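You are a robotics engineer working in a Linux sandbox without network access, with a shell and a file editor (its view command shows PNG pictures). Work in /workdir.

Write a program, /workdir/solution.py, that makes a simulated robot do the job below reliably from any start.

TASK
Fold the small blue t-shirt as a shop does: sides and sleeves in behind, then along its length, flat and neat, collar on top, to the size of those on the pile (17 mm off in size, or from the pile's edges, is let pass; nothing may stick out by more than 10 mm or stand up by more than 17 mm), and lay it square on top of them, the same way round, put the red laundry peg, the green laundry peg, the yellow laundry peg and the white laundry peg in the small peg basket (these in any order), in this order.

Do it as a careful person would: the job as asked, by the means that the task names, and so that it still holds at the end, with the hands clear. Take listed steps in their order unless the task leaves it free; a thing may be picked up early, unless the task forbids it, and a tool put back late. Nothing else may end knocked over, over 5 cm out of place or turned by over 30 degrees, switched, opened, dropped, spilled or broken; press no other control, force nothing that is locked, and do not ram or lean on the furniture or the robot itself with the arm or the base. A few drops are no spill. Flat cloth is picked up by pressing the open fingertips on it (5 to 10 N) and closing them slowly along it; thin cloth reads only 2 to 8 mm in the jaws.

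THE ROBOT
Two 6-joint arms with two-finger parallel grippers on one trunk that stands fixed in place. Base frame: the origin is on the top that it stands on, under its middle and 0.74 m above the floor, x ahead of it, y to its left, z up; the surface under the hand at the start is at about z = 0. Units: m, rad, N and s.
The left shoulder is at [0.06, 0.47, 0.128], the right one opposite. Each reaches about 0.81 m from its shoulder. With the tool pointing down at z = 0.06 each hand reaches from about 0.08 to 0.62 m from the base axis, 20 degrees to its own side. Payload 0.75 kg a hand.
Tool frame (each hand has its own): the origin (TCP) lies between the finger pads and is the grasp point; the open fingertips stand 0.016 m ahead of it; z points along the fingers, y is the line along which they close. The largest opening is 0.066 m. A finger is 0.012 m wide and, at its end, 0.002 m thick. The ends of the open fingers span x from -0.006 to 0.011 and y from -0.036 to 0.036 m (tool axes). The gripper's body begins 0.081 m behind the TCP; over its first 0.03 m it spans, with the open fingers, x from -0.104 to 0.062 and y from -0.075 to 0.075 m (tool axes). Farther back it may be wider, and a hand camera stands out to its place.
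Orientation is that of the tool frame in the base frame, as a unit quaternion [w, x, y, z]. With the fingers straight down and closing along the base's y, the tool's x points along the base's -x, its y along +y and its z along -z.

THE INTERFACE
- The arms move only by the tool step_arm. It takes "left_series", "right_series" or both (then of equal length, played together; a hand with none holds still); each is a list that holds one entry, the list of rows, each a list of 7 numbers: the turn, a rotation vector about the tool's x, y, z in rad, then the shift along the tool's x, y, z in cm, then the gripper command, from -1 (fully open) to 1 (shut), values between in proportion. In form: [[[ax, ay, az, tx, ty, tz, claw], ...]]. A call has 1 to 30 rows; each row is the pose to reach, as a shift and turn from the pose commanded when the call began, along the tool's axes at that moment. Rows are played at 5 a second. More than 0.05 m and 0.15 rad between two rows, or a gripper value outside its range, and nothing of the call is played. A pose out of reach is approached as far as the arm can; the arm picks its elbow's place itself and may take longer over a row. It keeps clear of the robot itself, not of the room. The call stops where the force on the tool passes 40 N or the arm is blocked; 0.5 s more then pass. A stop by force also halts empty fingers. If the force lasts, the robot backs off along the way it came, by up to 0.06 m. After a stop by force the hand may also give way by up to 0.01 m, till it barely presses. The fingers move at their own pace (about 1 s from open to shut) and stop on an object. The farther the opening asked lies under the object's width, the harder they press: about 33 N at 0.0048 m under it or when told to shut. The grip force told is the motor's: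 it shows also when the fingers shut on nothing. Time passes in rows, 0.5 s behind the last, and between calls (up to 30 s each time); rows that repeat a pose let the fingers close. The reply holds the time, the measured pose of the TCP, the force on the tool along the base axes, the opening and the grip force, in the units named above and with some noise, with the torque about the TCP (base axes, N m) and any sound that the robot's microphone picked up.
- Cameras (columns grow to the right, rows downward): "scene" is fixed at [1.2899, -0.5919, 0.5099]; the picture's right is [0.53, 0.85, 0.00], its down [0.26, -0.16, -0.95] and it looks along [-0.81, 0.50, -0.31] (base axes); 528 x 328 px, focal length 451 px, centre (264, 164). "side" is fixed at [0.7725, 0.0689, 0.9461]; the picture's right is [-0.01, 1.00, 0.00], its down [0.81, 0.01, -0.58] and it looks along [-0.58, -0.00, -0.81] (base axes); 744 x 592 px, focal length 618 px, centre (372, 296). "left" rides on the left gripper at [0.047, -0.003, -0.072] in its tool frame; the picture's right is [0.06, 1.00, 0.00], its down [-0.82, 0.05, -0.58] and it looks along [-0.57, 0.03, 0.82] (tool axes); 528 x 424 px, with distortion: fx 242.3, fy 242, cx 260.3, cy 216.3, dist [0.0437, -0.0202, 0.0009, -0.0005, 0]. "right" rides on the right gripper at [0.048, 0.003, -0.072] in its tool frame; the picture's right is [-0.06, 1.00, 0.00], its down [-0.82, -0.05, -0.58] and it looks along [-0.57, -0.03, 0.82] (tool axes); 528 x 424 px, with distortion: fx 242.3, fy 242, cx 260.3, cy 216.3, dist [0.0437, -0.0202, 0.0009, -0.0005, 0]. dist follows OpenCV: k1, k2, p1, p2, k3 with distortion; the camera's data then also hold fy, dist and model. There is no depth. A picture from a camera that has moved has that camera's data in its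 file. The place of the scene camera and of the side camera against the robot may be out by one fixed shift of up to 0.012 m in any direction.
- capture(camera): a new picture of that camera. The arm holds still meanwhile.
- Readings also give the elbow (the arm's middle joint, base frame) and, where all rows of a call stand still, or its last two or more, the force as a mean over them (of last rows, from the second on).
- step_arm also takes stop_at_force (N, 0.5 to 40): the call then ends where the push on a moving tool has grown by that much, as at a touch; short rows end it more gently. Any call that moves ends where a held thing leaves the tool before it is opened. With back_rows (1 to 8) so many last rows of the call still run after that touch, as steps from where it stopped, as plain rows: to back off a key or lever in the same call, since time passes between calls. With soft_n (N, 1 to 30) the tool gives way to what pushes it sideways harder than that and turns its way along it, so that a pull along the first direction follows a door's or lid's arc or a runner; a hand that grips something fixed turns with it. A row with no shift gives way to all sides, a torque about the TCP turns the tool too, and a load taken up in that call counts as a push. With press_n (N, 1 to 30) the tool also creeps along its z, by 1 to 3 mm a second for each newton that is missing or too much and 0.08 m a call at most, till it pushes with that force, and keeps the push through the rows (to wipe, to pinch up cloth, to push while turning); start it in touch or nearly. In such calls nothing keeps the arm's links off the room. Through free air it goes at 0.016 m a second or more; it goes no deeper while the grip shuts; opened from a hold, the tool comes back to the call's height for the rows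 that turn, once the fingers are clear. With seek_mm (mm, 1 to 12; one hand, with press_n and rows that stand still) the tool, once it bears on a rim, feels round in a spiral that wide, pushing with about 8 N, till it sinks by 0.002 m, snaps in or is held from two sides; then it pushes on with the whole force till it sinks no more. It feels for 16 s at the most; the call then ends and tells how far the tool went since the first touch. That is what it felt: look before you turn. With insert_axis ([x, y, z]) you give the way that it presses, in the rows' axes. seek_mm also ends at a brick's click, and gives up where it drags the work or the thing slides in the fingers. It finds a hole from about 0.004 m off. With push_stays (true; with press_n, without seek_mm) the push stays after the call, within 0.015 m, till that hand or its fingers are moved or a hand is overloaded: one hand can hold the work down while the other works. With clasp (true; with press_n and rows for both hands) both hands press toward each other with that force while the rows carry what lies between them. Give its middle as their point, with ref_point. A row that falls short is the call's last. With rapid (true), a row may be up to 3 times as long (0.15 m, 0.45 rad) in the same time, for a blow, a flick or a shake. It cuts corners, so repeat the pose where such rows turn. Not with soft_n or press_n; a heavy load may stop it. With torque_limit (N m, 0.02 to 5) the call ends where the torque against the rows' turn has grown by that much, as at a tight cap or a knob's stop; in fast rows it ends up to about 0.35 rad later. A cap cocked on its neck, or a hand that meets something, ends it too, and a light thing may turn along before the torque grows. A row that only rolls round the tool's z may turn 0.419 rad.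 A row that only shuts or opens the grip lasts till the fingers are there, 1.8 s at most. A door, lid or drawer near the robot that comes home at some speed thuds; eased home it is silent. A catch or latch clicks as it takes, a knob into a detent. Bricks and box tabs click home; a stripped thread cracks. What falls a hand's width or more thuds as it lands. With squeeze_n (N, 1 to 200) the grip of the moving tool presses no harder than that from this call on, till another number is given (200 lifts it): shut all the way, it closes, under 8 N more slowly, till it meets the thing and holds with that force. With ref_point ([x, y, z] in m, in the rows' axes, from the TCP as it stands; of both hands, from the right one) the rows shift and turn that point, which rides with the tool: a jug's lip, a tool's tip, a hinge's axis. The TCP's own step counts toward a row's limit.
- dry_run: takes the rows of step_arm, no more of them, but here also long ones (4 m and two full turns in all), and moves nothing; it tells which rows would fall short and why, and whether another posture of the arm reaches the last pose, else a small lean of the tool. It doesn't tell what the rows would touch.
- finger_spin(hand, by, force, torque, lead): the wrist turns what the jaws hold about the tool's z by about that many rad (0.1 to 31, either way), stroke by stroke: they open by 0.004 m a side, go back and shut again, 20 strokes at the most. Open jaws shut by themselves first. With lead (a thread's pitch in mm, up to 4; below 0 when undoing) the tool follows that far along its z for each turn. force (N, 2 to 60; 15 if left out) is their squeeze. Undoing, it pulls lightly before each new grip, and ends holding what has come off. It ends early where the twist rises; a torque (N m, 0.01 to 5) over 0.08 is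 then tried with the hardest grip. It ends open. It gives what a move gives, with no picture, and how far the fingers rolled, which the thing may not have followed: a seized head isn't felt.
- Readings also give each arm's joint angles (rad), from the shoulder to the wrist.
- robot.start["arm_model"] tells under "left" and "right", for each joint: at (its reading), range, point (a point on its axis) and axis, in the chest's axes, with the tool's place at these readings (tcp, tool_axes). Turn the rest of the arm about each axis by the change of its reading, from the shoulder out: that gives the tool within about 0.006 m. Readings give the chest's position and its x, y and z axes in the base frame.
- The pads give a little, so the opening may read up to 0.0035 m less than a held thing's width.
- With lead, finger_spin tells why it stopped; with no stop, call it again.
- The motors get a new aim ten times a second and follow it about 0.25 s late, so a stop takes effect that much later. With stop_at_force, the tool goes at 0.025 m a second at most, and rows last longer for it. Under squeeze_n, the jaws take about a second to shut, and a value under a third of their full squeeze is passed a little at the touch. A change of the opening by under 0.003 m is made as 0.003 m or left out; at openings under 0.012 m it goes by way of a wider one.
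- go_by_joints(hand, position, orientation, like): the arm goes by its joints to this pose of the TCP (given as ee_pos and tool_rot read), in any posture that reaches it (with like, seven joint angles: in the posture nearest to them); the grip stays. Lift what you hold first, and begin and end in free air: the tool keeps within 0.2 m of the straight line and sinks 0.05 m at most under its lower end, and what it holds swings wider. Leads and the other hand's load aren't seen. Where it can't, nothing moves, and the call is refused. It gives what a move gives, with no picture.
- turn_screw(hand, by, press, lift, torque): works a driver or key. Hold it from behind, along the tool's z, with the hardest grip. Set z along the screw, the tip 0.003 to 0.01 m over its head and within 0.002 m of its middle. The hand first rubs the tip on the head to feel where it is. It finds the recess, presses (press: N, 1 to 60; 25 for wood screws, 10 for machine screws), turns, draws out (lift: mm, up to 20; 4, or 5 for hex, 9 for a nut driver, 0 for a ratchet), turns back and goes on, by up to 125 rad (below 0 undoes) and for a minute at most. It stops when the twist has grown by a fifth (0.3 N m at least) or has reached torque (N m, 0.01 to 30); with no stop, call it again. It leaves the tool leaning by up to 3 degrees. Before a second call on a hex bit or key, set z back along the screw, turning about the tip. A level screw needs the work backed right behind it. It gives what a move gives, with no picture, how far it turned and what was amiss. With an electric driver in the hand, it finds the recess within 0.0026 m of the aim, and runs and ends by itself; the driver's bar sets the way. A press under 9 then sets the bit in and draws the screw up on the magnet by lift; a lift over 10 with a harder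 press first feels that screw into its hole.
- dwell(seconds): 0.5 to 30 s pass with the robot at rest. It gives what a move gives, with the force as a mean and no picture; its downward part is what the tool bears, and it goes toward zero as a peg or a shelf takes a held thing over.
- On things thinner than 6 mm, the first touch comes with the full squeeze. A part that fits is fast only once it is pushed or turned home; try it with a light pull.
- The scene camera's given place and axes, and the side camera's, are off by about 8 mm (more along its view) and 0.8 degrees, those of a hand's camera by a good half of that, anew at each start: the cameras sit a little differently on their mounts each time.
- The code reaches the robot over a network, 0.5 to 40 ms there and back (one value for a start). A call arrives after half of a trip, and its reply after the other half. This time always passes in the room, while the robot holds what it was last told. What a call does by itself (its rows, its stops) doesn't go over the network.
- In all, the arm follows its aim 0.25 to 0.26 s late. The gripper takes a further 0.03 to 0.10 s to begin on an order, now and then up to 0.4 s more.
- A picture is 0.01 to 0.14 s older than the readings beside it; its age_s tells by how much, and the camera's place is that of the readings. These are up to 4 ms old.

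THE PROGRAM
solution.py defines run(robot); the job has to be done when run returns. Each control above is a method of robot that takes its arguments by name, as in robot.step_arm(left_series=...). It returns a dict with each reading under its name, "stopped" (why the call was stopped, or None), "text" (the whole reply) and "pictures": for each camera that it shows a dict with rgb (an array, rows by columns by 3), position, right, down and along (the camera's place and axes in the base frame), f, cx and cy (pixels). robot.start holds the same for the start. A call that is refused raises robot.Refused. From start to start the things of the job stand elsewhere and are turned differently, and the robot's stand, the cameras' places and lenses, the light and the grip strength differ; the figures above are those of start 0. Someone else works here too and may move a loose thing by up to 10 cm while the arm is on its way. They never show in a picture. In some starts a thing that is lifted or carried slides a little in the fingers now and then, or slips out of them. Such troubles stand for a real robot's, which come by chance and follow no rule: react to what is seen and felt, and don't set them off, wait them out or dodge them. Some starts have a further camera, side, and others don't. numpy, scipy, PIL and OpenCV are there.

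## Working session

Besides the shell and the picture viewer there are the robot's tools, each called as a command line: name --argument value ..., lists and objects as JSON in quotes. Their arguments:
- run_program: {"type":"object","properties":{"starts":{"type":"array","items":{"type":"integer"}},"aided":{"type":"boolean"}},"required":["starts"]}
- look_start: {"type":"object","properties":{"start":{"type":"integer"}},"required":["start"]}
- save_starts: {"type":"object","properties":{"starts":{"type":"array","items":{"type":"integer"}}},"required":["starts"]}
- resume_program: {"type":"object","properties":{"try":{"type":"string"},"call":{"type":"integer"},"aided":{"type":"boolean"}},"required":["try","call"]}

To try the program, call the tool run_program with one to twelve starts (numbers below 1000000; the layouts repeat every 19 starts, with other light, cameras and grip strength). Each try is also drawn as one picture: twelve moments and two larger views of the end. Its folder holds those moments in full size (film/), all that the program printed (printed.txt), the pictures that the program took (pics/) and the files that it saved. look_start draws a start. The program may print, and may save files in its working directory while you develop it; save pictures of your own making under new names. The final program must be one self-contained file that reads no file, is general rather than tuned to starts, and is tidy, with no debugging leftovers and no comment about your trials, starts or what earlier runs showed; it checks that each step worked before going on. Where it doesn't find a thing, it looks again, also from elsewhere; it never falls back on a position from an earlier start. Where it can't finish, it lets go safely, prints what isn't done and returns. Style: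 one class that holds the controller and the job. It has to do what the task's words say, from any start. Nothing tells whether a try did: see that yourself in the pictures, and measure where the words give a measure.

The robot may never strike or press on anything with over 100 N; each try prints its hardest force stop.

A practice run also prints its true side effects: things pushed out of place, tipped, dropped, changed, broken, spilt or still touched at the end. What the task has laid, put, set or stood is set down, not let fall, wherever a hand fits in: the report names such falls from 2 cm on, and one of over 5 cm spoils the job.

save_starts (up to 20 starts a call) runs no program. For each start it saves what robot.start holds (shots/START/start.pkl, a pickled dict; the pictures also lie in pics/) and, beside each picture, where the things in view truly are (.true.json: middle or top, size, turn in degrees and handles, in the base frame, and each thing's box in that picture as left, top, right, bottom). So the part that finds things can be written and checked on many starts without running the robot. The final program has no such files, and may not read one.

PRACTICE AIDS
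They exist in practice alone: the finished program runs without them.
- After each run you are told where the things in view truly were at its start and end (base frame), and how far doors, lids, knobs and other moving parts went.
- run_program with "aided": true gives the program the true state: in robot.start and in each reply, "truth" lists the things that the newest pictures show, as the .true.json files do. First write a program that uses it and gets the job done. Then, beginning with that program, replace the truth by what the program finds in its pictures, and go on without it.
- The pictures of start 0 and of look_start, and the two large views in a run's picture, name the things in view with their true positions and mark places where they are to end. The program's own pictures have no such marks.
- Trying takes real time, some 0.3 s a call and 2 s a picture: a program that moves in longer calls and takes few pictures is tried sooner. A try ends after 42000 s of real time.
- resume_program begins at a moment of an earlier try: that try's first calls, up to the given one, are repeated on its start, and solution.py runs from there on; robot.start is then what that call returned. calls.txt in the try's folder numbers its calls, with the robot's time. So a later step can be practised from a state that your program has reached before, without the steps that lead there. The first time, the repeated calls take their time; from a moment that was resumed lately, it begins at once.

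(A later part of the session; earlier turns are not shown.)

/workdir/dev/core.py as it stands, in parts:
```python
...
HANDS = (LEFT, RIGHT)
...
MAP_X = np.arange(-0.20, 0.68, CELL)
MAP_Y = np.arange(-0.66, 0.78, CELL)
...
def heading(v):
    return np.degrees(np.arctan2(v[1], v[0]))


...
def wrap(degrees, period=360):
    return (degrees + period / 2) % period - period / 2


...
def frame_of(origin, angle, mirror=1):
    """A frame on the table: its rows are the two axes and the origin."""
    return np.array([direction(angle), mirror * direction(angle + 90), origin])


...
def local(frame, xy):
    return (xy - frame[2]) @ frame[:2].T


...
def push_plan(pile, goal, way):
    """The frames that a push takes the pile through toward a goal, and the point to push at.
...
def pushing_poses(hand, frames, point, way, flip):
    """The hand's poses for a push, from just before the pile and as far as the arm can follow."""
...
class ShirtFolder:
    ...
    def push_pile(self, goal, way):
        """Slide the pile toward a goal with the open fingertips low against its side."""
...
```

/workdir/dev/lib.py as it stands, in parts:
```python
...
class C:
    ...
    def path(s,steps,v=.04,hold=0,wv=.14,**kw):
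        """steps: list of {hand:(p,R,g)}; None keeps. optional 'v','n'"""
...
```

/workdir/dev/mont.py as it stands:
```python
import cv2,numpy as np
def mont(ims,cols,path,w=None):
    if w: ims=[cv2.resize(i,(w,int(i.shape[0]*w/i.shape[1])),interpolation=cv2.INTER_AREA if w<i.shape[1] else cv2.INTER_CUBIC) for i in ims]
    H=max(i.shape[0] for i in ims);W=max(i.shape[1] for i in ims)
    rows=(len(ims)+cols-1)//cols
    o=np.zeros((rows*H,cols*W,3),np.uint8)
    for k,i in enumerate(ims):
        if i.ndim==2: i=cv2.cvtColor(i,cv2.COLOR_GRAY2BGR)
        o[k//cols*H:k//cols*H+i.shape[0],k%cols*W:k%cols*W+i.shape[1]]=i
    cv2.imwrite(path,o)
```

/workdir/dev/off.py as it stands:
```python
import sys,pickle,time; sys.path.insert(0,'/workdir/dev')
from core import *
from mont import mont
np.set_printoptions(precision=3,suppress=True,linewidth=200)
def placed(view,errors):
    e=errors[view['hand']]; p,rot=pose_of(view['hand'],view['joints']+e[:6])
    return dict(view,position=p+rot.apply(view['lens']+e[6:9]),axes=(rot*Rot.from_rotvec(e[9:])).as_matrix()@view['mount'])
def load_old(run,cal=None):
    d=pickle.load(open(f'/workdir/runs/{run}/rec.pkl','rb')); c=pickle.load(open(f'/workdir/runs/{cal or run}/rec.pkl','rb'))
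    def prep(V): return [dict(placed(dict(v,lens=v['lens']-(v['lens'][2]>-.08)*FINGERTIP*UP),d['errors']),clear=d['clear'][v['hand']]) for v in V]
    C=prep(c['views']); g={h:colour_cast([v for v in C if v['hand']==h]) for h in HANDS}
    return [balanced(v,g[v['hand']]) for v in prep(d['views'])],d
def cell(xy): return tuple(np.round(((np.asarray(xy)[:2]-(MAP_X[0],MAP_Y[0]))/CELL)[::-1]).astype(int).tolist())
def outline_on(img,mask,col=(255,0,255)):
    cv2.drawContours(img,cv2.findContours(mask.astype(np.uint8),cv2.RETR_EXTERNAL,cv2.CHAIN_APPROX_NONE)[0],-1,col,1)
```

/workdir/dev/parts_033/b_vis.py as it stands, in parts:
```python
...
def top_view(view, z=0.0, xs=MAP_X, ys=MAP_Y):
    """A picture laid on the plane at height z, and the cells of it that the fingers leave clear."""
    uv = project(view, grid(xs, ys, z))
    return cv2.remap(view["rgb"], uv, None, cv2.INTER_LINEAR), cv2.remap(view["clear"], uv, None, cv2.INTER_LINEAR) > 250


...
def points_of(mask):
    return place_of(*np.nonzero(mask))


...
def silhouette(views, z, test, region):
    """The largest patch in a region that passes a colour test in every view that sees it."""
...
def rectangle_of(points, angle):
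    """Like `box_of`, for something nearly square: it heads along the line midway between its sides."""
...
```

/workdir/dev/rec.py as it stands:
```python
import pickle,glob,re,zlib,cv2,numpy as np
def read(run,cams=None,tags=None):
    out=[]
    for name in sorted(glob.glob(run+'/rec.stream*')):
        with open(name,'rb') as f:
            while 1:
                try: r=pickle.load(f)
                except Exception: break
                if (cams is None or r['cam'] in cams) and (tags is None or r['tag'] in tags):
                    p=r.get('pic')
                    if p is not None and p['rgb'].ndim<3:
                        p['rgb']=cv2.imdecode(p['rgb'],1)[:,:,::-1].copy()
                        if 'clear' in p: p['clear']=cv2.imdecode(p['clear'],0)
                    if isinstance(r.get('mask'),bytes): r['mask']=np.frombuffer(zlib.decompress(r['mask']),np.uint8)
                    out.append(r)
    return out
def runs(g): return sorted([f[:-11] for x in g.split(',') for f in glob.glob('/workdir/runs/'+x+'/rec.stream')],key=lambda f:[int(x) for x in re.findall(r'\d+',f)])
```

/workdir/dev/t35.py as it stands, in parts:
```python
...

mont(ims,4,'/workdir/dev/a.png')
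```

run_program --starts '[86,87,88,89,90,91,92,93,94,95,96,97]' --aided true

```text
start 86: the program ran to its end; ended at 772 s after 563 calls; force stops 1, the hardest at 43 N; side effects: none; picture: runs/033_start86/film.png
truly, at the start (base frame, m): small blue t-shirt middle [0.313, 0.108, 0.033], its own corners (two of the hem, then the upper outer ends) [[0.311, 0.042, 0.002], [0.328, 0.07, 0.001], [0.292, 0.18, 0.001], [0.342, 0.03, 0.001]], the middle of its top edge [0.279, 0.062, 0.03], 20% lying open; red laundry peg middle [0.351, -0.359, 0.008], turned 96.0 degrees; small peg basket top [0.2, -0.183, 0.006], turned -80.0 degrees; green laundry peg middle [0.423, -0.276, 0.008], turned 152.0 degrees; yellow laundry peg middle [0.414, -0.206, 0.008], turned -173.0 degrees; white laundry peg middle [0.441, -0.11, 0.008], turned -152.0 degrees; folded yellow t-shirt middle [0.325, 0.534, 0.031], turned 68.0 degrees; folded cream t-shirt middle [0.315, 0.53, 0.01], turned 66.0 degrees; small peg basket middle [0.2, -0.183, 0.027], turned 100.0 degrees
truly, at the end (base frame, m): small blue t-shirt middle [0.337, 0.535, 0.053], its own corners (two of the hem, then the upper outer ends) [[0.256, 0.525, 0.049], [0.279, 0.58, 0.049], [0.272, 0.532, 0.063], [0.295, 0.484, 0.051]], the middle of its top edge [0.223, 0.577, 0.043], 30% lying open; red laundry peg middle [0.155, -0.184, 0.014], turned 92.0 degrees; small peg basket top [0.197, -0.185, 0.006], turned -71.0 degrees; green laundry peg middle [0.179, -0.185, 0.014], turned -90.0 degrees; yellow laundry peg middle [0.2, -0.187, 0.014], turned -92.0 degrees; white laundry peg middle [0.226, -0.187, 0.014], turned 89.0 degrees; folded yellow t-shirt middle [0.333, 0.538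, 0.031], turned 68.0 degrees; folded cream t-shirt middle [0.329, 0.539, 0.01], turned 68.0 degrees; small peg basket middle [0.197, -0.185, 0.027], turned 109.0 degrees
make_roo | tip ends side hem fold fold_sec turn_str fold_len smooth !push_pile:the move ended early (stopped in row 3 (left hand): the force on the tool passed its limit at 43 N (the readings are from after the stop); the commanded pose is now the measured one) fetch_pi lay_on_p smooth return_p stow_peg t=772.2 real=2632

start 87: the program ran to its end; ended at 1652 s after 1183 calls; force stops 2, the hardest at 49 N; side effects: none; picture: runs/033_start87/film.png
truly, at the start (base frame, m): small blue t-shirt middle [0.278, 0.207, 0.033], its own corners (two of the hem, then the upper outer ends) [[0.253, 0.145, 0.002], [0.279, 0.166, 0.001], [0.284, 0.281, 0.001], [0.278, 0.123, 0.001]], the middle of its top edge [0.231, 0.176, 0.03], 21% lying open; red laundry peg middle [0.431, -0.376, 0.008], turned -166.0 degrees; small peg basket top [0.16, -0.257, 0.006], turned -103.0 degrees; green laundry peg middle [0.375, -0.272, 0.008], turned -67.0 degrees; yellow laundry peg middle [0.439, -0.156, 0.008], turned -151.0 degrees; white laundry peg middle [0.319, -0.145, 0.008], turned -82.0 degrees; folded yellow t-shirt middle [0.306, 0.459, 0.031], turned 108.0 degrees; folded cream t-shirt middle [0.297, 0.448, 0.01], turned 105.0 degrees; small peg basket middle [0.16, -0.257, 0.027], turned 77.0 degrees
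truly, at the end (base frame, m): small blue t-shirt middle [0.338, 0.45, 0.054], its own corners (two of the hem, then the upper outer ends) [[0.277, 0.374, 0.054], [0.239, 0.459, 0.051], [0.338, 0.511, 0.051], [0.273, 0.46, 0.06]], the middle of its top edge [0.23, 0.403, 0.043], 28% lying open; red laundry peg middle [0.122, -0.255, 0.014], turned -93.0 degrees; small peg basket top [0.16, -0.254, 0.006], turned -108.0 degrees; green laundry peg middle [0.143, -0.255, 0.014], turned 91.0 degrees; yellow laundry peg middle [0.167, -0.254, 0.014], turned -91.0 degrees; white laundry peg middle [0.193, -0.255, 0.014], turned -91.0 degrees; folded yellow t-shirt middle [0.333, 0.448, 0.031], turned 109.0 degrees; folded cream t-shirt middle [0.326, 0.447, 0.01], turned 110.0 degrees; small peg basket middle [0.16, -0.254, 0.027], turned 72.0 degrees
 fingers are empty tip ends !pinch:the fingers are empty ends tip tip ends tip ends !pinch:the fingers are empty ends tip ends hem fold fold_sec turn_str fold_len smooth fetch_pi lay_on_p smooth return_p !pick_peg:the move ended early (stopped in row 3 (right hand): the force on the tool passed its limit at 49 N (the readings are from after the stop); the commanded pose is now the measured one) !pick_peg:the move ended early (stopped in row 3 (right hand): the force on the tool passed its limit at 44 N (the readings are from after the stop); the commanded pose is now the measured one) stow_peg t=1652.3 real=6196

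start 88: the program ran to its end; ended at 987 s after 823 calls; force stops 1, the hardest at 53 N; side effects: ww pile was pushed out of place; picture: runs/033_start88/film.png
truly, at the start (base frame, m): small blue t-shirt middle [0.258, 0.165, 0.033], its own corners (two of the hem, then the upper outer ends) [[0.25, 0.099, 0.002], [0.27, 0.126, 0.001], [0.244, 0.238, 0.001], [0.28, 0.084, 0.001]], the middle of its top edge [0.22, 0.123, 0.031], 20% lying open; red laundry peg middle [0.393, -0.415, 0.008], turned -17.0 degrees; small peg basket top [0.218, -0.185, 0.006], turned -98.0 degrees; green laundry peg middle [0.439, -0.294, 0.008], turned 53.0 degrees; yellow laundry peg middle [0.476, -0.22, 0.008], turned -164.0 degrees; white laundry peg middle [0.459, -0.026, 0.008], turned 100.0 degrees; small peg basket middle [0.218, -0.185, 0.027], turned 82.0 degrees
truly, at the end (base frame, m): small blue t-shirt middle [0.323, -0.158, 0.016], its own corners (two of the hem, then the upper outer ends) [[0.295, -0.015, 0.008], [0.309, 0.009, 0.014], [0.269, -0.132, 0.017], [0.36, -0.166, 0.001]], the middle of its top edge [0.297, -0.229, 0.028], 34% lying open; red laundry peg middle [0.165, -0.185, 0.016], turned 90.0 degrees; small peg basket top [0.206, -0.186, 0.01], turned -107.0 degrees; green laundry peg middle [0.188, -0.185, 0.017], turned -90.0 degrees; yellow laundry peg middle [0.213, -0.186, 0.018], turned -90.0 degrees; white laundry peg middle [0.24, -0.186, 0.02], turned -92.0 degrees; folded yellow t-shirt middle [0.44, 0.519, 0.031], turned 88.0 degrees; small peg basket middle [0.205, -0.186, 0.03], turned 73.0 degrees; folded cream t-shirt middle [0.427, 0.524, 0.01], turned 87.0 degrees
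t of reach !push_pile:the pile's side is out of reach | clear_pi !push_pile:the pile's side is out of reach !push_pile:the pile's side is out of reach !push_pile:the pile's side is out of reach !push_pile:the pile's side is out of reach | clear_pi !push_pile:the pile's side is out of reach !push_pile:the pile's side is out of reach !push_pile:the pile's side is out of reach !push_pile:the pile's side is out of reach !push_pile:the pile's side is out of reach !push_pile:the pile's side is out of reach !push_pile:the pile's side is out of reach !push_pile:the pile's side is out of reach stow_peg t=987.2 real=3454

start 89: the program ran to its end; ended at 1971 s after 1247 calls; force stops 0; side effects: ww pile was pushed out of place; picture: runs/033_start89/film.png
truly, at the start (base frame, m): small blue t-shirt middle [0.231, 0.169, 0.033], its own corners (two of the hem, then the upper outer ends) [[0.243, 0.104, 0.002], [0.254, 0.135, 0.001], [0.195, 0.235, 0.001], [0.276, 0.099, 0.001]], the middle of its top edge [0.207, 0.118, 0.031], 21% lying open; red laundry peg middle [0.454, -0.224, 0.008], turned -32.0 degrees; small peg basket top [0.183, -0.258, 0.006], turned -123.0 degrees; green laundry peg middle [0.37, -0.282, 0.008], turned -54.0 degrees; yellow laundry peg middle [0.351, -0.118, 0.008], turned 71.0 degrees; white laundry peg middle [0.388, -0.017, 0.008], turned -139.0 degrees; small peg basket middle [0.183, -0.258, 0.027], turned 57.0 degrees
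truly, at the end (base frame, m): small blue t-shirt middle [0.298, -0.17, 0.022], its own corners (two of the hem, then the upper outer ends) [[0.303, -0.054, 0.021], [0.305, -0.005, 0.015], [0.208, -0.154, 0.019], [0.336, -0.147, 0.001]], the middle of its top edge [0.247, -0.25, 0.001], 30% lying open; red laundry peg middle [0.266, -0.475, 0.008], turned -86.0 degrees; small peg basket top [-0.083, -0.221, 0.006], turned -114.0 degrees; green laundry peg middle [0.233, -0.474, 0.008], turned -89.0 degrees; yellow laundry peg middle [0.301, -0.478, 0.008], turned -91.0 degrees; white laundry peg middle [0.336, -0.474, 0.008], turned 89.0 degrees; folded yellow t-shirt middle [0.439, 0.012, 0.031], turned 91.0 degrees; folded cream t-shirt middle [0.424, 0.01, 0.01], turned 91.0 degrees
hem hem tip ends hem hem hem tip ends hem hem hem tip ends tip ends hem !spread_shirt:the shirt does not come flat | tip ends tip ends hem hem hem tip ends !lay_out:the move ended early (stopped in row 9 (left hand): the held thing left the tool; the commanded pose is now the measured one) tip ends tip ends tip ends hem !pinch:the fingers are empty tip ends tip ends !spread_shirt:the shirt does not come flat | tip ends !pinch:the fingers are empty ends tip ends tip ends side hem fold fold_sec turn_str fold_len smooth fetch_pi lay_on_p smooth !it is not of the pile's size | CAP !clear_pile: CAP t=1971.2 real=9004

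start 90: the program ran to its end; ended at 1413 s after 923 calls; force stops 0; side effects: none; picture: runs/033_start90/film.png
truly, at the start (base frame, m): small blue t-shirt middle [0.272, 0.182, 0.033], its own corners (two of the hem, then the upper outer ends) [[0.285, 0.117, 0.002], [0.296, 0.148, 0.001], [0.235, 0.247, 0.001], [0.318, 0.113, 0.001]], the middle of its top edge [0.25, 0.13, 0.03], 21% lying open; red laundry peg middle [0.386, -0.334, 0.008], turned 48.0 degrees; small peg basket top [0.177, -0.234, 0.006], turned -63.0 degrees; green laundry peg middle [0.469, -0.187, 0.008], turned 11.0 degrees; yellow laundry peg middle [0.352, -0.23, 0.008], turned 52.0 degrees; white laundry peg middle [0.401, -0.119, 0.008], turned -167.0 degrees; small peg basket middle [0.177, -0.234, 0.027], turned 117.0 degrees
truly, at the end (base frame, m): small blue t-shirt middle [0.328, 0.575, 0.054], its own corners (two of the hem, then the upper outer ends) [[0.248, 0.552, 0.05], [0.249, 0.609, 0.046], [0.322, 0.596, 0.046], [0.281, 0.614, 0.062]], the middle of its top edge [0.21, 0.569, 0.05], 28% lying open; red laundry peg middle [0.137, -0.236, 0.014], turned 91.0 degrees; small peg basket top [0.177, -0.234, 0.006], turned -71.0 degrees; green laundry peg middle [0.159, -0.236, 0.014], turned -91.0 degrees; yellow laundry peg middle [0.182, -0.235, 0.014], turned -93.0 degrees; white laundry peg middle [0.209, -0.233, 0.014], turned 90.0 degrees; small peg basket middle [0.177, -0.234, 0.027], turned 109.0 degrees; folded yellow t-shirt middle [0.319, 0.578, 0.031], turned 84.0 degrees; folded cream t-shirt middle [0.311, 0.583, 0.01], turned 84.0 degrees
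make_roo | tip ends !pinch:the fingers are empty ends tip ends tip ends tip ends tip ends tip ends tip ends tip ends !pinch:the fingers are empty ends hem !pinch:the fingers are empty tip !spread_shirt:the shirt does not come flat | tip ends side side hem tip ends hem hem fold fold_sec turn_str fold_len smooth fetch_pi lay_on_p smooth return_p stow_peg t=1412.9 real=6089

start 91: the program ran to its end; ended at 957 s after 651 calls; force stops 1, the hardest at 44 N; side effects: none; picture: runs/033_start91/film.png
truly, at the start (base frame, m): small blue t-shirt middle [0.255, 0.1, 0.033], its own corners (two of the hem, then the upper outer ends) [[0.256, 0.034, 0.002], [0.272, 0.063, 0.001], [0.232, 0.171, 0.001], [0.287, 0.023, 0.001]], the middle of its top edge [0.223, 0.054, 0.031], 21% lying open; red laundry peg middle [0.206, -0.41, 0.008], turned 52.0 degrees; small peg basket top [0.111, -0.248, 0.006], turned -82.0 degrees; green laundry peg middle [0.352, -0.405, 0.008], turned 150.0 degrees; yellow laundry peg middle [0.332, -0.185, 0.008], turned 141.0 degrees; white laundry peg middle [0.344, -0.305, 0.008], turned 79.0 degrees; folded yellow t-shirt middle [0.297, 0.403, 0.031], turned 86.0 degrees; folded cream t-shirt middle [0.287, 0.404, 0.01], turned 83.0 degrees; small peg basket middle [0.111, -0.248, 0.027], turned 98.0 degrees
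truly, at the end (base frame, m): small blue t-shirt middle [0.311, 0.401, 0.053], its own corners (two of the hem, then the upper outer ends) [[0.236, 0.372, 0.049], [0.246, 0.443, 0.052], [0.248, 0.369, 0.051], [0.266, 0.448, 0.062]], the middle of its top edge [0.187, 0.394, 0.043], 30% lying open; red laundry peg middle [0.072, -0.247, 0.014], turned 88.0 degrees; small peg basket top [0.11, -0.244, 0.006], turned -70.0 degrees; green laundry peg middle [0.096, -0.245, 0.014], turned -92.0 degrees; yellow laundry peg middle [0.119, -0.244, 0.014], turned -91.0 degrees; white laundry peg middle [0.145, -0.246, 0.014], turned 90.0 degrees; folded yellow t-shirt middle [0.303, 0.401, 0.031], turned 87.0 degrees; folded cream t-shirt middle [0.296, 0.404, 0.01], turned 86.0 degrees; small peg basket middle [0.11, -0.244, 0.027], turned 110.0 degrees
make_roo | tip ends !pinch:the fingers are empty ends tip ends tip ends tip ends side side tip ends tip ends tip ends hem fold fold_sec turn_str fold_len smooth !push_pile:the move ended early (stopped in row 3 (left hand): the force on the tool passed its limit at 44 N (the readings are from after the stop); the commanded pose is now the measured one) fetch_pi lay_on_p smooth return_p stow_peg t=956.8 real=4092

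start 92: the program ran to its end; ended at 1452 s after 1056 calls; force stops 0; side effects: ww pile was pushed out of place; picture: runs/033_start92/film.png
truly, at the start (base frame, m): small blue t-shirt middle [0.203, 0.155, 0.033], its own corners (two of the hem, then the upper outer ends) [[0.183, 0.091, 0.002], [0.207, 0.114, 0.001], [0.202, 0.229, 0.001], [0.21, 0.072, 0.001]], the middle of its top edge [0.158, 0.12, 0.03], 20% lying open; red laundry peg middle [0.314, -0.333, 0.008], turned 53.0 degrees; small peg basket top [0.191, -0.117, 0.006], turned -52.0 degrees; green laundry peg middle [0.404, -0.247, 0.008], turned -86.0 degrees; yellow laundry peg middle [0.474, -0.208, 0.008], turned 111.0 degrees; white laundry peg middle [0.39, -0.015, 0.008], turned -35.0 degrees; small peg basket middle [0.191, -0.117, 0.027], turned 128.0 degrees; folded yellow t-shirt middle [0.307, 0.403, 0.031], turned 75.0 degrees; folded cream t-shirt middle [0.297, 0.403, 0.01], turned 72.0 degrees
truly, at the end (base frame, m): small blue t-shirt middle [0.346, -0.23, 0.018], its own corners (two of the hem, then the upper outer ends) [[0.27, -0.071, 0.002], [0.267, -0.061, 0.02], [0.335, -0.324, 0.042], [0.314, -0.265, 0.022]], the middle of its top edge [0.293, -0.305, 0.037], 27% lying open; red laundry peg middle [0.149, -0.142, 0.014], turned 92.0 degrees; small peg basket top [0.193, -0.142, 0.006], turned -34.0 degrees; green laundry peg middle [0.174, -0.142, 0.014], turned -89.0 degrees; yellow laundry peg middle [0.199, -0.148, 0.014], turned -90.0 degrees; white laundry peg middle [0.226, -0.143, 0.014], turned 90.0 degrees; folded yellow t-shirt middle [0.438, 0.366, 0.031], turned 73.0 degrees; folded cream t-shirt middle [0.428, 0.373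, 0.01], turned 73.0 degrees; small peg basket middle [0.193, -0.142, 0.027], turned 146.0 degrees
t of reach !push_pile:the pile's side is out of reach | clear_pi !push_pile:the pile's side is out of reach !push_pile:the pile's side is out of reach !push_pile:the pile's side is out of reach !push_pile:the pile's side is out of reach | clear_pi !push_pile:the pile's side is out of reach !push_pile:the pile's side is out of reach !push_pile:the pile's side is out of reach !push_pile:the pile's side is out of reach !push_pile:the pile's side is out of reach !push_pile:the pile's side is out of reach !push_pile:the pile's side is out of reach !push_pile:the pile's side is out of reach stow_peg t=1452.2 real=6084

start 93: the program ran to its end; ended at 912 s after 771 calls; force stops 0; side effects: ww pile was pushed out of place; picture: runs/033_start93/film.png
truly, at the start (base frame, m): small blue t-shirt middle [0.274, 0.116, 0.033], its own corners (two of the hem, then the upper outer ends) [[0.281, 0.05, 0.002], [0.295, 0.08, 0.001], [0.244, 0.184, 0.001], [0.314, 0.042, 0.001]], the middle of its top edge [0.247, 0.066, 0.03], 21% lying open; red laundry peg middle [0.403, -0.404, 0.008], turned -75.0 degrees; small peg basket top [0.182, -0.211, 0.006], turned -104.0 degrees; green laundry peg middle [0.405, -0.317, 0.008], turned -138.0 degrees; yellow laundry peg middle [0.437, -0.183, 0.008], turned -147.0 degrees; white laundry peg middle [0.232, -0.041, 0.008], turned -24.0 degrees; folded yellow t-shirt middle [0.336, 0.581, 0.031], turned 108.0 degrees; folded cream t-shirt middle [0.327, 0.57, 0.01], turned 106.0 degrees; small peg basket middle [0.182, -0.211, 0.027], turned 76.0 degrees
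truly, at the end (base frame, m): small blue t-shirt middle [0.302, -0.181, 0.02], its own corners (two of the hem, then the upper outer ends) [[0.309, -0.09, 0.006], [0.287, -0.019, 0.016], [0.235, -0.155, 0.006], [0.339, -0.175, 0.001]], the middle of its top edge [0.269, -0.279, 0.001], 30% lying open; red laundry peg middle [0.131, -0.208, 0.015], turned 91.0 degrees; small peg basket top [0.175, -0.207, 0.007], turned -107.0 degrees; green laundry peg middle [0.156, -0.208, 0.015], turned -90.0 degrees; yellow laundry peg middle [0.177, -0.209, 0.015], turned -92.0 degrees; white laundry peg middle [0.204, -0.211, 0.016], turned 90.0 degrees; small peg basket middle [0.175, -0.207, 0.028], turned 73.0 degrees; folded yellow t-shirt middle [0.425, 0.603, 0.031], turned 107.0 degrees; folded cream t-shirt middle [0.411, 0.6, 0.01], turned 107.0 degrees
t of reach !push_pile:the pile's side is out of reach | clear_pi !push_pile:the pile's side is out of reach !push_pile:the pile's side is out of reach !push_pile:the pile's side is out of reach !push_pile:the pile's side is out of reach | clear_pi !push_pile:the pile's side is out of reach !push_pile:the pile's side is out of reach !push_pile:the pile's side is out of reach !push_pile:the pile's side is out of reach !push_pile:the pile's side is out of reach !push_pile:the pile's side is out of reach !push_pile:the pile's side is out of reach !push_pile:the pile's side is out of reach stow_peg t=911.6 real=2900

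start 94: the program ran to its end; ended at 1025 s after 900 calls; force stops 2, the hardest at 50 N; side effects: ww pile was pushed out of place; picture: runs/033_start94/film.png
truly, at the start (base frame, m): small blue t-shirt middle [0.306, 0.066, 0.033], its own corners (two of the hem, then the upper outer ends) [[0.323, 0.002, 0.002], [0.332, 0.034, 0.001], [0.265, 0.129, 0.001], [0.356, 0.0, 0.001]], the middle of its top edge [0.287, 0.013, 0.03], 21% lying open; red laundry peg middle [0.353, -0.501, 0.008], turned 73.0 degrees; small peg basket top [0.147, -0.229, 0.006], turned -125.0 degrees; green laundry peg middle [0.381, -0.283, 0.008], turned 172.0 degrees; yellow laundry peg middle [0.461, -0.333, 0.008], turned -110.0 degrees; white laundry peg middle [0.381, -0.109, 0.008], turned -6.0 degrees; folded yellow t-shirt middle [0.264, 0.312, 0.031], turned 79.0 degrees; folded cream t-shirt middle [0.254, 0.314, 0.01], turned 76.0 degrees; small peg basket middle [0.147, -0.229, 0.027], turned 55.0 degrees
truly, at the end (base frame, m): small blue t-shirt middle [0.303, -0.159, 0.019], its own corners (two of the hem, then the upper outer ends) [[0.315, -0.085, 0.002], [0.325, 0.018, 0.012], [0.228, -0.16, 0.028], [0.332, -0.121, 0.007]], the middle of its top edge [0.276, -0.233, 0.017], 32% lying open; red laundry peg middle [0.108, -0.244, 0.014], turned 85.0 degrees; small peg basket top [0.151, -0.243, 0.006], turned -107.0 degrees; green laundry peg middle [0.127, -0.247, 0.014], turned -90.0 degrees; yellow laundry peg middle [0.155, -0.252, 0.014], turned -91.0 degrees; white laundry peg middle [0.183, -0.251, 0.014], turned -92.0 degrees; folded yellow t-shirt middle [0.408, 0.275, 0.031], turned 77.0 degrees; folded cream t-shirt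 middle [0.397, 0.283, 0.01], turned 77.0 degrees; small peg basket middle [0.151, -0.243, 0.027], turned 73.0 degrees
t of reach !push_pile:the pile's side is out of reach | clear_pi !push_pile:the pile's side is out of reach !push_pile:the pile's side is out of reach !push_pile:the pile's side is out of reach !push_pile:the pile's side is out of reach | clear_pi !push_pile:the pile's side is out of reach !push_pile:the pile's side is out of reach !push_pile:the pile's side is out of reach !push_pile:the pile's side is out of reach !push_pile:the pile's side is out of reach !push_pile:the pile's side is out of reach !push_pile:the pile's side is out of reach !push_pile:the pile's side is out of reach stow_peg t=1024.8 real=3093

start 95: the program ran to its end; ended at 880 s after 749 calls; force stops 0; side effects: ww pile was pushed out of place; picture: runs/033_start95/film.png
truly, at the start (base frame, m): small blue t-shirt middle [0.311, 0.153, 0.033], its own corners (two of the hem, then the upper outer ends) [[0.331, 0.09, 0.002], [0.338, 0.123, 0.001], [0.267, 0.213, 0.001], [0.365, 0.09, 0.001]], the middle of its top edge [0.294, 0.099, 0.03], 21% lying open; red laundry peg middle [0.371, -0.389, 0.008], turned 164.0 degrees; small peg basket top [0.159, -0.218, 0.006], turned -94.0 degrees; green laundry peg middle [0.336, -0.3, 0.008], turned -18.0 degrees; yellow laundry peg middle [0.319, -0.204, 0.008], turned -151.0 degrees; white laundry peg middle [0.436, -0.054, 0.008], turned 111.0 degrees; small peg basket middle [0.159, -0.218, 0.027], turned 86.0 degrees
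truly, at the end (base frame, m): small blue t-shirt middle [0.317, -0.171, 0.023], its own corners (two of the hem, then the upper outer ends) [[0.332, -0.114, 0.002], [0.344, -0.004, 0.002], [0.223, -0.185, 0.001], [0.292, -0.121, 0.027]], the middle of its top edge [0.293, -0.254, 0.002], 31% lying open; red laundry peg middle [0.117, -0.222, 0.014], turned -91.0 degrees; small peg basket top [0.158, -0.22, 0.007], turned -107.0 degrees; green laundry peg middle [0.141, -0.221, 0.014], turned 90.0 degrees; yellow laundry peg middle [0.164, -0.219, 0.015], turned 90.0 degrees; white laundry peg middle [0.19, -0.219, 0.015], turned 89.0 degrees; folded yellow t-shirt middle [0.44, 0.524, 0.031], turned 91.0 degrees; small peg basket middle [0.158, -0.22, 0.027], turned 73.0 degrees; folded cream t-shirt middle [0.425, 0.525, 0.01], turned 90.0 degrees
t of reach !push_pile:the pile's side is out of reach | clear_pi !push_pile:the pile's side is out of reach !push_pile:the pile's side is out of reach !push_pile:the pile's side is out of reach !push_pile:the pile's side is out of reach | clear_pi !push_pile:the pile's side is out of reach !push_pile:the pile's side is out of reach !push_pile:the pile's side is out of reach !push_pile:the pile's side is out of reach !push_pile:the pile's side is out of reach !push_pile:the pile's side is out of reach !push_pile:the pile's side is out of reach !push_pile:the pile's side is out of reach stow_peg t=880.2 real=3092

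start 96: the program ran to its end; ended at 2201 s after 1614 calls; force stops 16, the hardest at 61 N; side effects: none; picture: runs/033_start96/film.png
truly, at the start (base frame, m): small blue t-shirt middle [0.305, 0.146, 0.033], its own corners (two of the hem, then the upper outer ends) [[0.278, 0.086, 0.002], [0.305, 0.105, 0.001], [0.313, 0.22, 0.001], [0.302, 0.063, 0.001]], the middle of its top edge [0.257, 0.117, 0.03], 20% lying open; red laundry peg middle [0.445, -0.387, 0.008], turned -99.0 degrees; small peg basket top [0.25, -0.341, 0.006], turned -93.0 degrees; green laundry peg middle [0.278, -0.211, 0.008], turned -173.0 degrees; yellow laundry peg middle [0.457, -0.208, 0.008], turned 3.0 degrees; white laundry peg middle [0.322, -0.077, 0.008], turned -86.0 degrees; folded yellow t-shirt middle [0.317, 0.43, 0.031], turned 91.0 degrees; small peg basket middle [0.25, -0.341, 0.027], turned 87.0 degrees; folded cream t-shirt middle [0.307, 0.426, 0.01], turned 89.0 degrees
truly, at the end (base frame, m): small blue t-shirt middle [0.191, -0.001, 0.012], its own corners (two of the hem, then the upper outer ends) [[0.118, -0.042, 0.007], [0.11, 0.051, 0.009], [0.207, 0.035, 0.009], [0.133, 0.028, 0.024]], the middle of its top edge [0.077, 0.023, 0.002], 29% lying open; red laundry peg middle [0.234, -0.477, 0.008], turned 89.0 degrees; small peg basket top [-0.087, -0.198, 0.006], turned -106.0 degrees; green laundry peg middle [0.273, -0.475, 0.008], turned 89.0 degrees; yellow laundry peg middle [0.305, -0.474, 0.008], turned -91.0 degrees; white laundry peg middle [0.341, -0.475, 0.008], turned 90.0 degrees; small peg basket middle [-0.087, -0.198, 0.027], turned 74.0 degrees
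tool passed its limit at 44 N (the readings are from after the stop); the commanded pose is now the measured one) !push_pile:the move ended early (stopped in row 3 (left hand): the force on the tool passed its limit at 44 N (the readings are from after the stop); the commanded pose is now the measured one) !push_pile:the move ended early (stopped in row 3 (left hand): the force on the tool passed its limit at 45 N (the readings are from after the stop); the commanded pose is now the measured one) | clear_pi return_p tip ends hem fold fold_sec turn_str fold_len CAP !see_packet: CAP !smooth: CAP t=2201.3 real=9001

start 97: the program ran to its end; ended at 861 s after 625 calls; force stops 0; side effects: none; picture: runs/033_start97/film.png
truly, at the start (base frame, m): small blue t-shirt middle [0.247, 0.202, 0.033], its own corners (two of the hem, then the upper outer ends) [[0.261, 0.137, 0.002], [0.271, 0.169, 0.001], [0.209, 0.266, 0.001], [0.294, 0.133, 0.001]], the middle of its top edge [0.225, 0.15, 0.03], 21% lying open; red laundry peg middle [0.335, -0.279, 0.008], turned -86.0 degrees; small peg basket top [0.127, -0.208, 0.006], turned -119.0 degrees; green laundry peg middle [0.438, -0.296, 0.008], turned 90.0 degrees; yellow laundry peg middle [0.416, -0.207, 0.008], turned 164.0 degrees; white laundry peg middle [0.352, -0.095, 0.008], turned 177.0 degrees; folded yellow t-shirt middle [0.307, 0.543, 0.031], turned 60.0 degrees; folded cream t-shirt middle [0.298, 0.54, 0.01], turned 57.0 degrees; small peg basket middle [0.127, -0.208, 0.027], turned 61.0 degrees
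truly, at the end (base frame, m): small blue t-shirt middle [0.327, 0.533, 0.053], its own corners (two of the hem, then the upper outer ends) [[0.231, 0.551, 0.046], [0.285, 0.6, 0.048], [0.263, 0.536, 0.061], [0.323, 0.481, 0.059]], the middle of its top edge [0.218, 0.579, 0.043], 29% lying open; red laundry peg middle [0.087, -0.214, 0.014], turned -90.0 degrees; small peg basket top [0.128, -0.208, 0.006], turned -105.0 degrees; green laundry peg middle [0.112, -0.212, 0.014], turned 90.0 degrees; yellow laundry peg middle [0.135, -0.213, 0.014], turned 92.0 degrees; white laundry peg middle [0.16, -0.212, 0.014], turned 91.0 degrees; folded yellow t-shirt middle [0.32, 0.541, 0.031], turned 59.0 degrees; folded cream t-shirt middle [0.315, 0.541, 0.01], turned 58.0 degrees; small peg basket middle [0.128, -0.208, 0.027], turned 75.0 degrees
make_roo | tip ends hem fold fold_sec turn_str fold_len smooth fetch_pi lay_on_p smooth return_p stow_peg t=861.5 real=3221
```

```bash
cd /workdir; for s in 86 87 88 89 90 91 92 93 94 95 96 97; do echo "== $s"; grep -h '^<< smooth\|^fold_and_stack\|^ONPILE\|>> lay_on' runs/033_start$s/log.txt | grep -v 'out of reach\|ended early' | awk '/^ONPILE/{o=$0;next}{if(o&&/smooth/){print o};o="";print}' | sed 's/yellow.*//; s/t=.*real=[0-9]*//' | cut -c1-150; done
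```

```text
== 86
<< smooth1 Pframe[185,7]@3.1 [228,183] heights[20,23,27,30,32] out2 True
>> lay_on_pile1  #368 (Pframe[184,7]@3.0 [228,183] heights[20,23,27,30,32] out2 True)
ONPILE stack5 [[110,-83],[102,88],[-99,99],[-91,-109]] neck [-116,-6] top 0.074 
<< smooth2 Pframe[445,15]@3.4 [236,204] heights[57,63,68,69,70] out9 True
== 87
<< smooth1 Pframe[185,11]@5.3 [225,189] heights[15,24,28,32,32] out3 True
>> lay_on_pile1  #374 (Pframe[185,11]@5.2 [225,189] heights[15,24,28,32,34] out4 True)
ONPILE stack5 [[106,-92],[111,89],[-93,93],[-91,-104]] neck [-115,9] top 0.075 
<< smooth2 Pframe[443,14]@2.3 [229,205] heights[54,62,68,70,70] out10 True
fold_and_stack: it is not of the pile's size, something sticks out
<< smooth3 Pframe[185,-7]@-1.3 [228,181] heights[20,26,30,32,33] out2 True
>> lay_on_pile2  #933 (Pframe[185,-7]@-1.7 [227,182] heights[18,24,28,32,33] out2 True)
ONPILE stack11 [[109,-86],[97,84],[-103,86],[-85,-101]] neck [-111,-8] top 0.078 
<< smooth4 Pframe[443,-2]@4.7 [226,197] heights[56,64,70,74,74] out7 True
== 88
<< smooth1 Pframe[184,6]@0.5 [226,188] heights[16,21,28,32,32] out2 True
>> lay_on_pile1  #414 (Pframe[184,6]@0.7 [226,189] heights[16,21,27,30,30] out2 True)
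ONPILE stack5 [[105,-87],[102,90],[-96,100],[-101,-99]] neck [-113,6] top 0.074 
<< smooth2 Pframe[443,11]@2.8 [231,204] heights[58,63,68,70,70] out6 True
fold_and_stack: it is not of the pile's size
== 89
fold_and_stack: the first side is not folded flat
fold_and_stack: the shirt does not come flat
fold_and_stack: the shirt does not come flat
<< smooth1 Pframe[184,5]@4.6 [229,191] heights[16,23,28,30,32] out3 True
>> lay_on_pile1  #1191 (Pframe[184,5]@4.6 [229,191] heights[16,21,27,30,30] out3 True)
ONPILE stack6 [[116,-80],[110,86],[-100,94],[-86,-108]] neck [-112,5] top 0.075 
<< smooth2 Pframe[445,11]@1.6 [232,208] heights[57,62,68,69,70] out10 True
fold_and_stack: it is not of the pile's size
== 90
fold_and_stack: the shirt does not come flat
<< smooth1 Pframe[183,-4]@-2.0 [228,183] heights[18,26,30,32,32] out3 True
>> lay_on_pile1  #741 (Pframe[183,-4]@-1.9 [228,183] heights[18,26,30,32,32] out3 True)
ONPILE stack5 [[114,-83],[108,84],[-109,76],[-84,-106]] neck [-107,-21] top 0.074 
<< smooth2 Pframe[444,-4]@4.8 [233,196] heights[58,63,69,72,72] out6 True
== 91
<< smooth1 Pframe[159,-1]@-1.0 [238,185] heights[16,24,28,32,33] out2 True
>> lay_on_pile1  #499 (Pframe[160,-1]@-1.0 [240,185] heights[16,24,28,30,30] out3 True)
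ONPILE stack3 [[114,-84],[113,88],[-105,91],[-102,-100]] neck [-116,-13] top 0.076 
<< smooth2 Pframe[415,7]@2.6 [238,197] heights[58,64,69,72,74] out8 True
== 92
fold_and_stack: the shirt does not come flat
<< smooth1 Pframe[192,0]@1.4 [228,189] heights[20,26,28,30,32] out7 True
>> lay_on_pile1  #717 (Pframe[192,0]@1.4 [229,190] heights[18,24,28,30,32] out7 True)
ONPILE stack4 [[111,-82],[104,89],[-101,99],[-102,-98]] neck [-109,-25] top 0.073 
<< smooth2 Pframe[444,5]@3.2 [230,205] heights[58,63,69,72,72] out9 True
fold_and_stack: it is not of the pile's size
== 93
<< smooth1 Pframe[178,-10]@2.2 [232,184] heights[21,26,30,33,33] out2 True
>> lay_on_pile1  #337 (Pframe[178,-10]@2.0 [232,184] heights[21,26,30,33,34] out1 True)
ONPILE stack6 [[113,-81],[108,91],[-99,92],[-83,-102]] neck [-104,7] top 0.073 
<< smooth2 Pframe[449,-3]@3.5 [227,205] heights[58,63,68,70,72] out11 True
fold_and_stack: it is not of the pile's size, something sticks out
== 94
<< smooth1 Pframe[187,-3]@2.4 [224,195] heights[21,24,27,28,30] out6 True
>> lay_on_pile1  #380 (Pframe[187,-3]@2.3 [224,195] heights[21,26,28,30,33] out6 True)
ONPILE stack6 [[106,-85],[106,90],[-100,86],[-85,-111]] neck [-102,-9] top 0.076 
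<< smooth2 Pframe[445,-1]@0.9 [223,204] heights[60,63,68,70,70] out7 True
fold_and_stack: it is not of the pile's size
== 95
<< smooth1 Pframe[182,5]@-1.6 [231,193] heights[18,24,30,32,33] out8 True
>> lay_on_pile1  #335 (Pframe[182,5]@-1.5 [231,193] heights[18,24,30,32,33] out7 True)
ONPILE stack5 [[115,-82],[108,89],[-97,96],[-91,-113]] neck [-110,-22] top 0.075 
<< smooth2 Pframe[439,9]@3.1 [232,210] heights[58,63,66,70,72] out9 True
fold_and_stack: it is not of the pile's size, it is not square on the pile
== 96
<< smooth1 Pframe[177,0]@1.2 [241,189] heights[16,23,28,32,32] out3 True
<< smooth2 Pframe[192,-2]@1.0 [220,196] heights[18,23,26,28,30] out8 True
<< smooth3 Pframe[180,-7]@-0.6 [232,184] heights[15,23,28,32,32] out4 True
<< smooth4 Pframe[186,-1]@2.6 [230,184] heights[18,24,27,30,33] out3 True
== 97
<< smooth1 Pframe[180,7]@3.3 [228,189] heights[16,24,30,33,34] out2 True
>> lay_on_pile1  #393 (Pframe[180,7]@3.3 [227,189] heights[16,24,30,34,36] out2 True)
ONPILE stack8 [[106,-89],[107,92],[-98,91],[-89,-106]] neck [-106,-21] top 0.074 
<< smooth2 Pframe[436,12]@2.1 [230,200] heights[56,63,70,72,72] out7 True
```

```bash
cd /workdir && cat > dev/ba.py <<'E'
# ba.py runs : last table view and first/last pile view of each transfer
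import sys; sys.path.insert(0,'/workdir/dev')
from off import *
import rec as REC
ims=[]
for run in REC.runs(sys.argv[1]):
    cur=None; G={}
    for r in REC.read(run,('mark','view')):
        if r['cam']=='mark': cur=r['tag']
        elif cur and cur!='end': G.setdefault(cur,[]).append(r)
    tags=list(G)
    for a,b in zip(tags,tags[1:]):
        if a[0]=='p' and b[0]=='s':
            for t in (a,b):
                V=[r['pic'] for r in G[t]]; fl=.042*(t[0]=='s'); m=silhouette(V,fl+.015,is_blue,MAP_X[:,None]+0*MAP_Y>0); f,size=rectangle_of(points_of(m),0); c=f[2]
                xs,ys=np.arange(c[0]-.135,c[0]+.135,.001),np.arange(c[1]-.125,c[1]+.125,.001)
                P,S=zip(*(top_view(v,fl+.018,xs,ys) for v in V)); S=np.array(S)[...,None]; i=((np.array(P)*S).sum(0)/np.maximum(S.sum(0),1)).astype(np.uint8)[:,:,::-1].copy()
                cv2.putText(i,f'{run[-2:]} {t} {np.round(size*1000).astype(int)}',(2,12),0,.45,(255,255,255),1); ims.append(i[:270,:250])
mont(ims,6,'/workdir/dev/a.png')
E
python dev/ba.py '033_*'
```

```text
(no output)
```

View /workdir/dev/a.png

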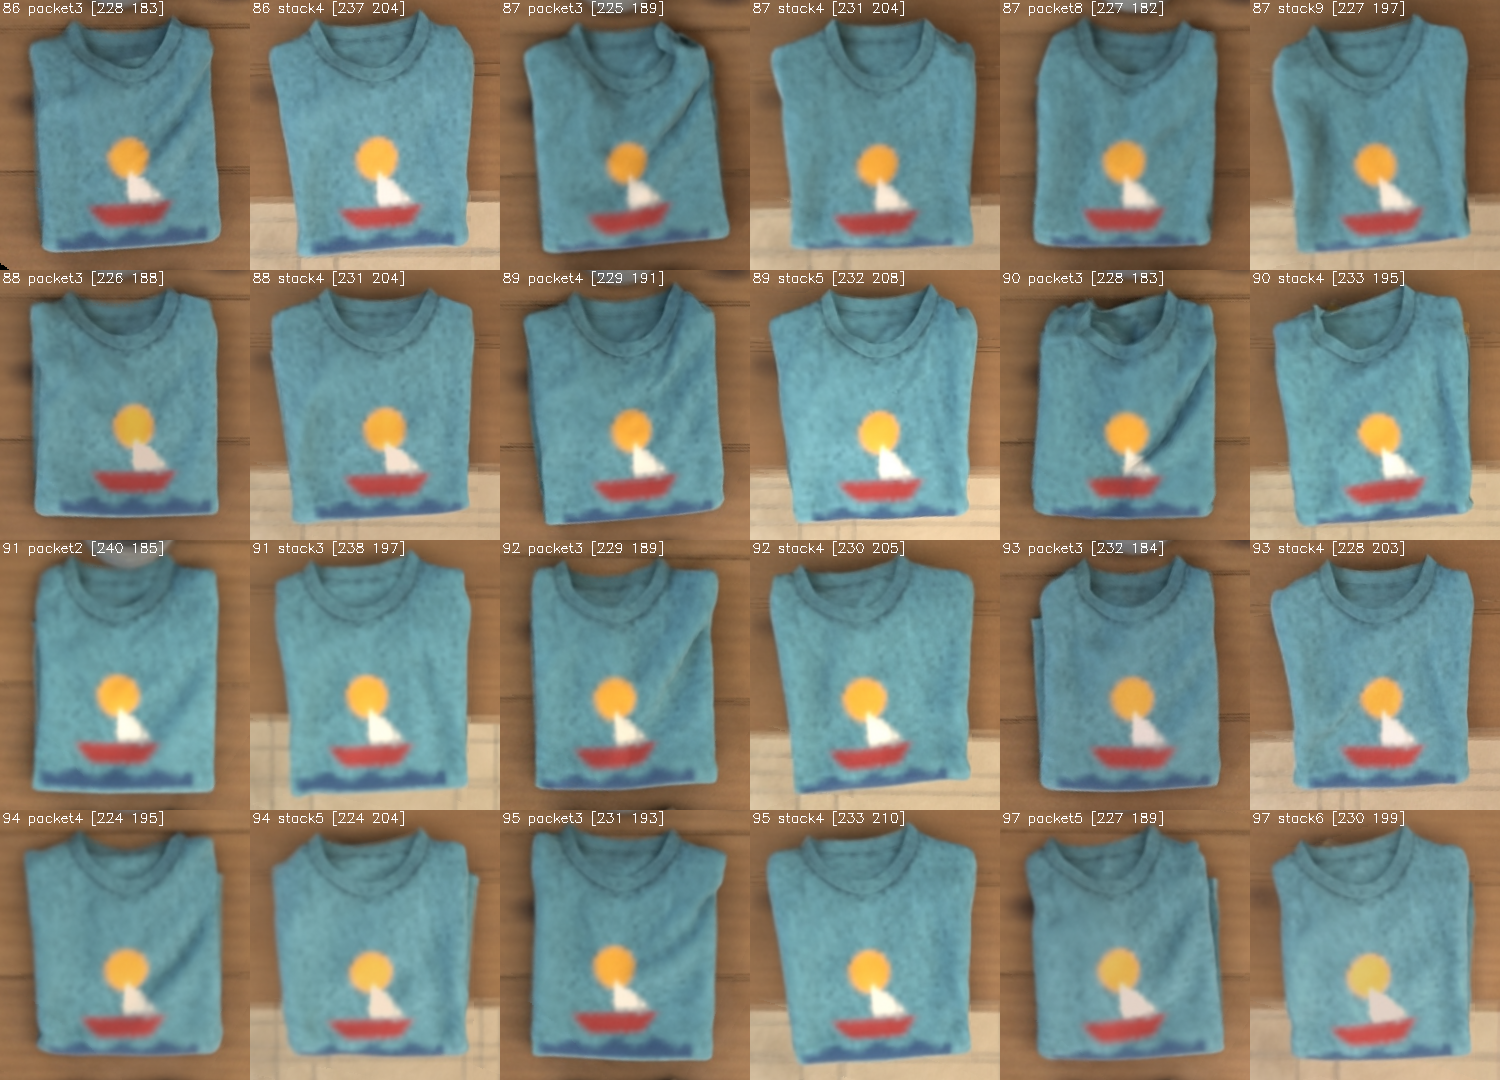

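```bash
cd /workdir && cat > dev/t36.py <<'E'
import sys,re,glob; sys.path.insert(0,'/workdir/dev')
from core import *
rows=[]
for f in sorted(glob.glob('/workdir/runs/'+sys.argv[1]+'/log.txt')):
    pile=None; push=None
    for l in open(f):
        m=re.match(r'<< pile frame\[(-?\d+),(-?\d+)\]@(\S+)',l)
        if m:
            new=frame_of((int(m[1])/1e3,int(m[2])/1e3),float(m[3]))
            if push and pile is not None and push[2]:
                goal,way,_=push; fr,pt=push_plan(pile,goal,way)
                o=[(h,pushing_poses(h,fr,pt,way,fl)) for h in HANDS for fl in (0,180)]; h,P=max(o,key=lambda o:len(o[1]))
                if len(P)>2:
                    e=fr[len(P)-2]; d=lambda g:(lambda t:(*local(frame_of(pile[2],heading(way@pile[:2])+t/2),g[2]),t))(wrap(heading(g[0])-heading(pile[0])))
                    rows.append((*way,*d(e),*d(new)))
            pile=new; push=None
        m=re.match(r'>> push_pile.*frame\[(-?\d+),(-?\d+)\]@(\S+) \[(-?\d+),(-?\d+)\]',l)
        if m: push=[frame_of((int(m[1])/1e3,int(m[2])/1e3),float(m[3])),np.array([int(m[4]),int(m[5])])/1e3,True]
        if l.startswith('!! push') and push: push[2]=False
R=np.array(rows)
for w in ((1,0),(-1,0),(0,1),(0,-1)):
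    r=R[(R[:,0]==w[0])&(R[:,1]==w[1])]
    if len(r)<4: print(w,r.round(3)); continue
    X=np.c_[r[:,2:5]*[1e3,1e3,1],np.ones(len(r))]; Y=r[:,5:8]*[1e3,1e3,1]; c=np.linalg.lstsq(X,Y,rcond=None)[0]
    print(w,len(r),'\n',c.T.round(2),'res',(Y-X@c).std(0).round(1),'in sd',X.std(0).round(0))
E
python dev/t36.py '033_*'; for s in 86 91 96 87 88 94; do echo == $s; grep -h -B4 '^TEXT.*stopped' runs/033_start$s/log.txt | grep -v '^TEXT\|^--\|go_b' | cut -c1-30,31-400 | sed 's/stopped in row.*after the stop); the commanded pose is now the measured one/STOP/' | cut -c1-170 | head -4; done
```

```text
(1, 0) 12 
 [[ 1.01  0.69  2.74 16.13]
 [ 0.07  1.38  2.02  8.81]
 [-0.   -0.1   0.23 -1.66]] res [1.9 3.4 0.3] in sd [31.  4.  1.  0.]
(-1, 0) 7 
 [[ 1.06  0.61 -0.23 -2.37]
 [-0.08 -0.23 -0.54  2.1 ]
 [ 0.02 -0.21  1.27 -2.21]] res [2.5 1.  0.4] in sd [38.  4.  6.  0.]
(0, 1) 55 
 [[ 1.03 -0.1   0.1  -8.09]
 [ 0.01  0.12 -0.15  0.11]
 [-0.    0.02  1.   -1.84]] res [2.7 1.5 0.6] in sd [50. 15.  7.  0.]
(0, -1) 54 
 [[ 1.    0.02  0.24 -6.3 ]
 [-0.01  0.24  0.02 -2.35]
 [-0.   -0.    0.98  2.78]] res [2.1 2.4 0.6] in sd [45. 22.  8.  0.]
== 86
== 91
== 96
== 87
== 88
== 94
```

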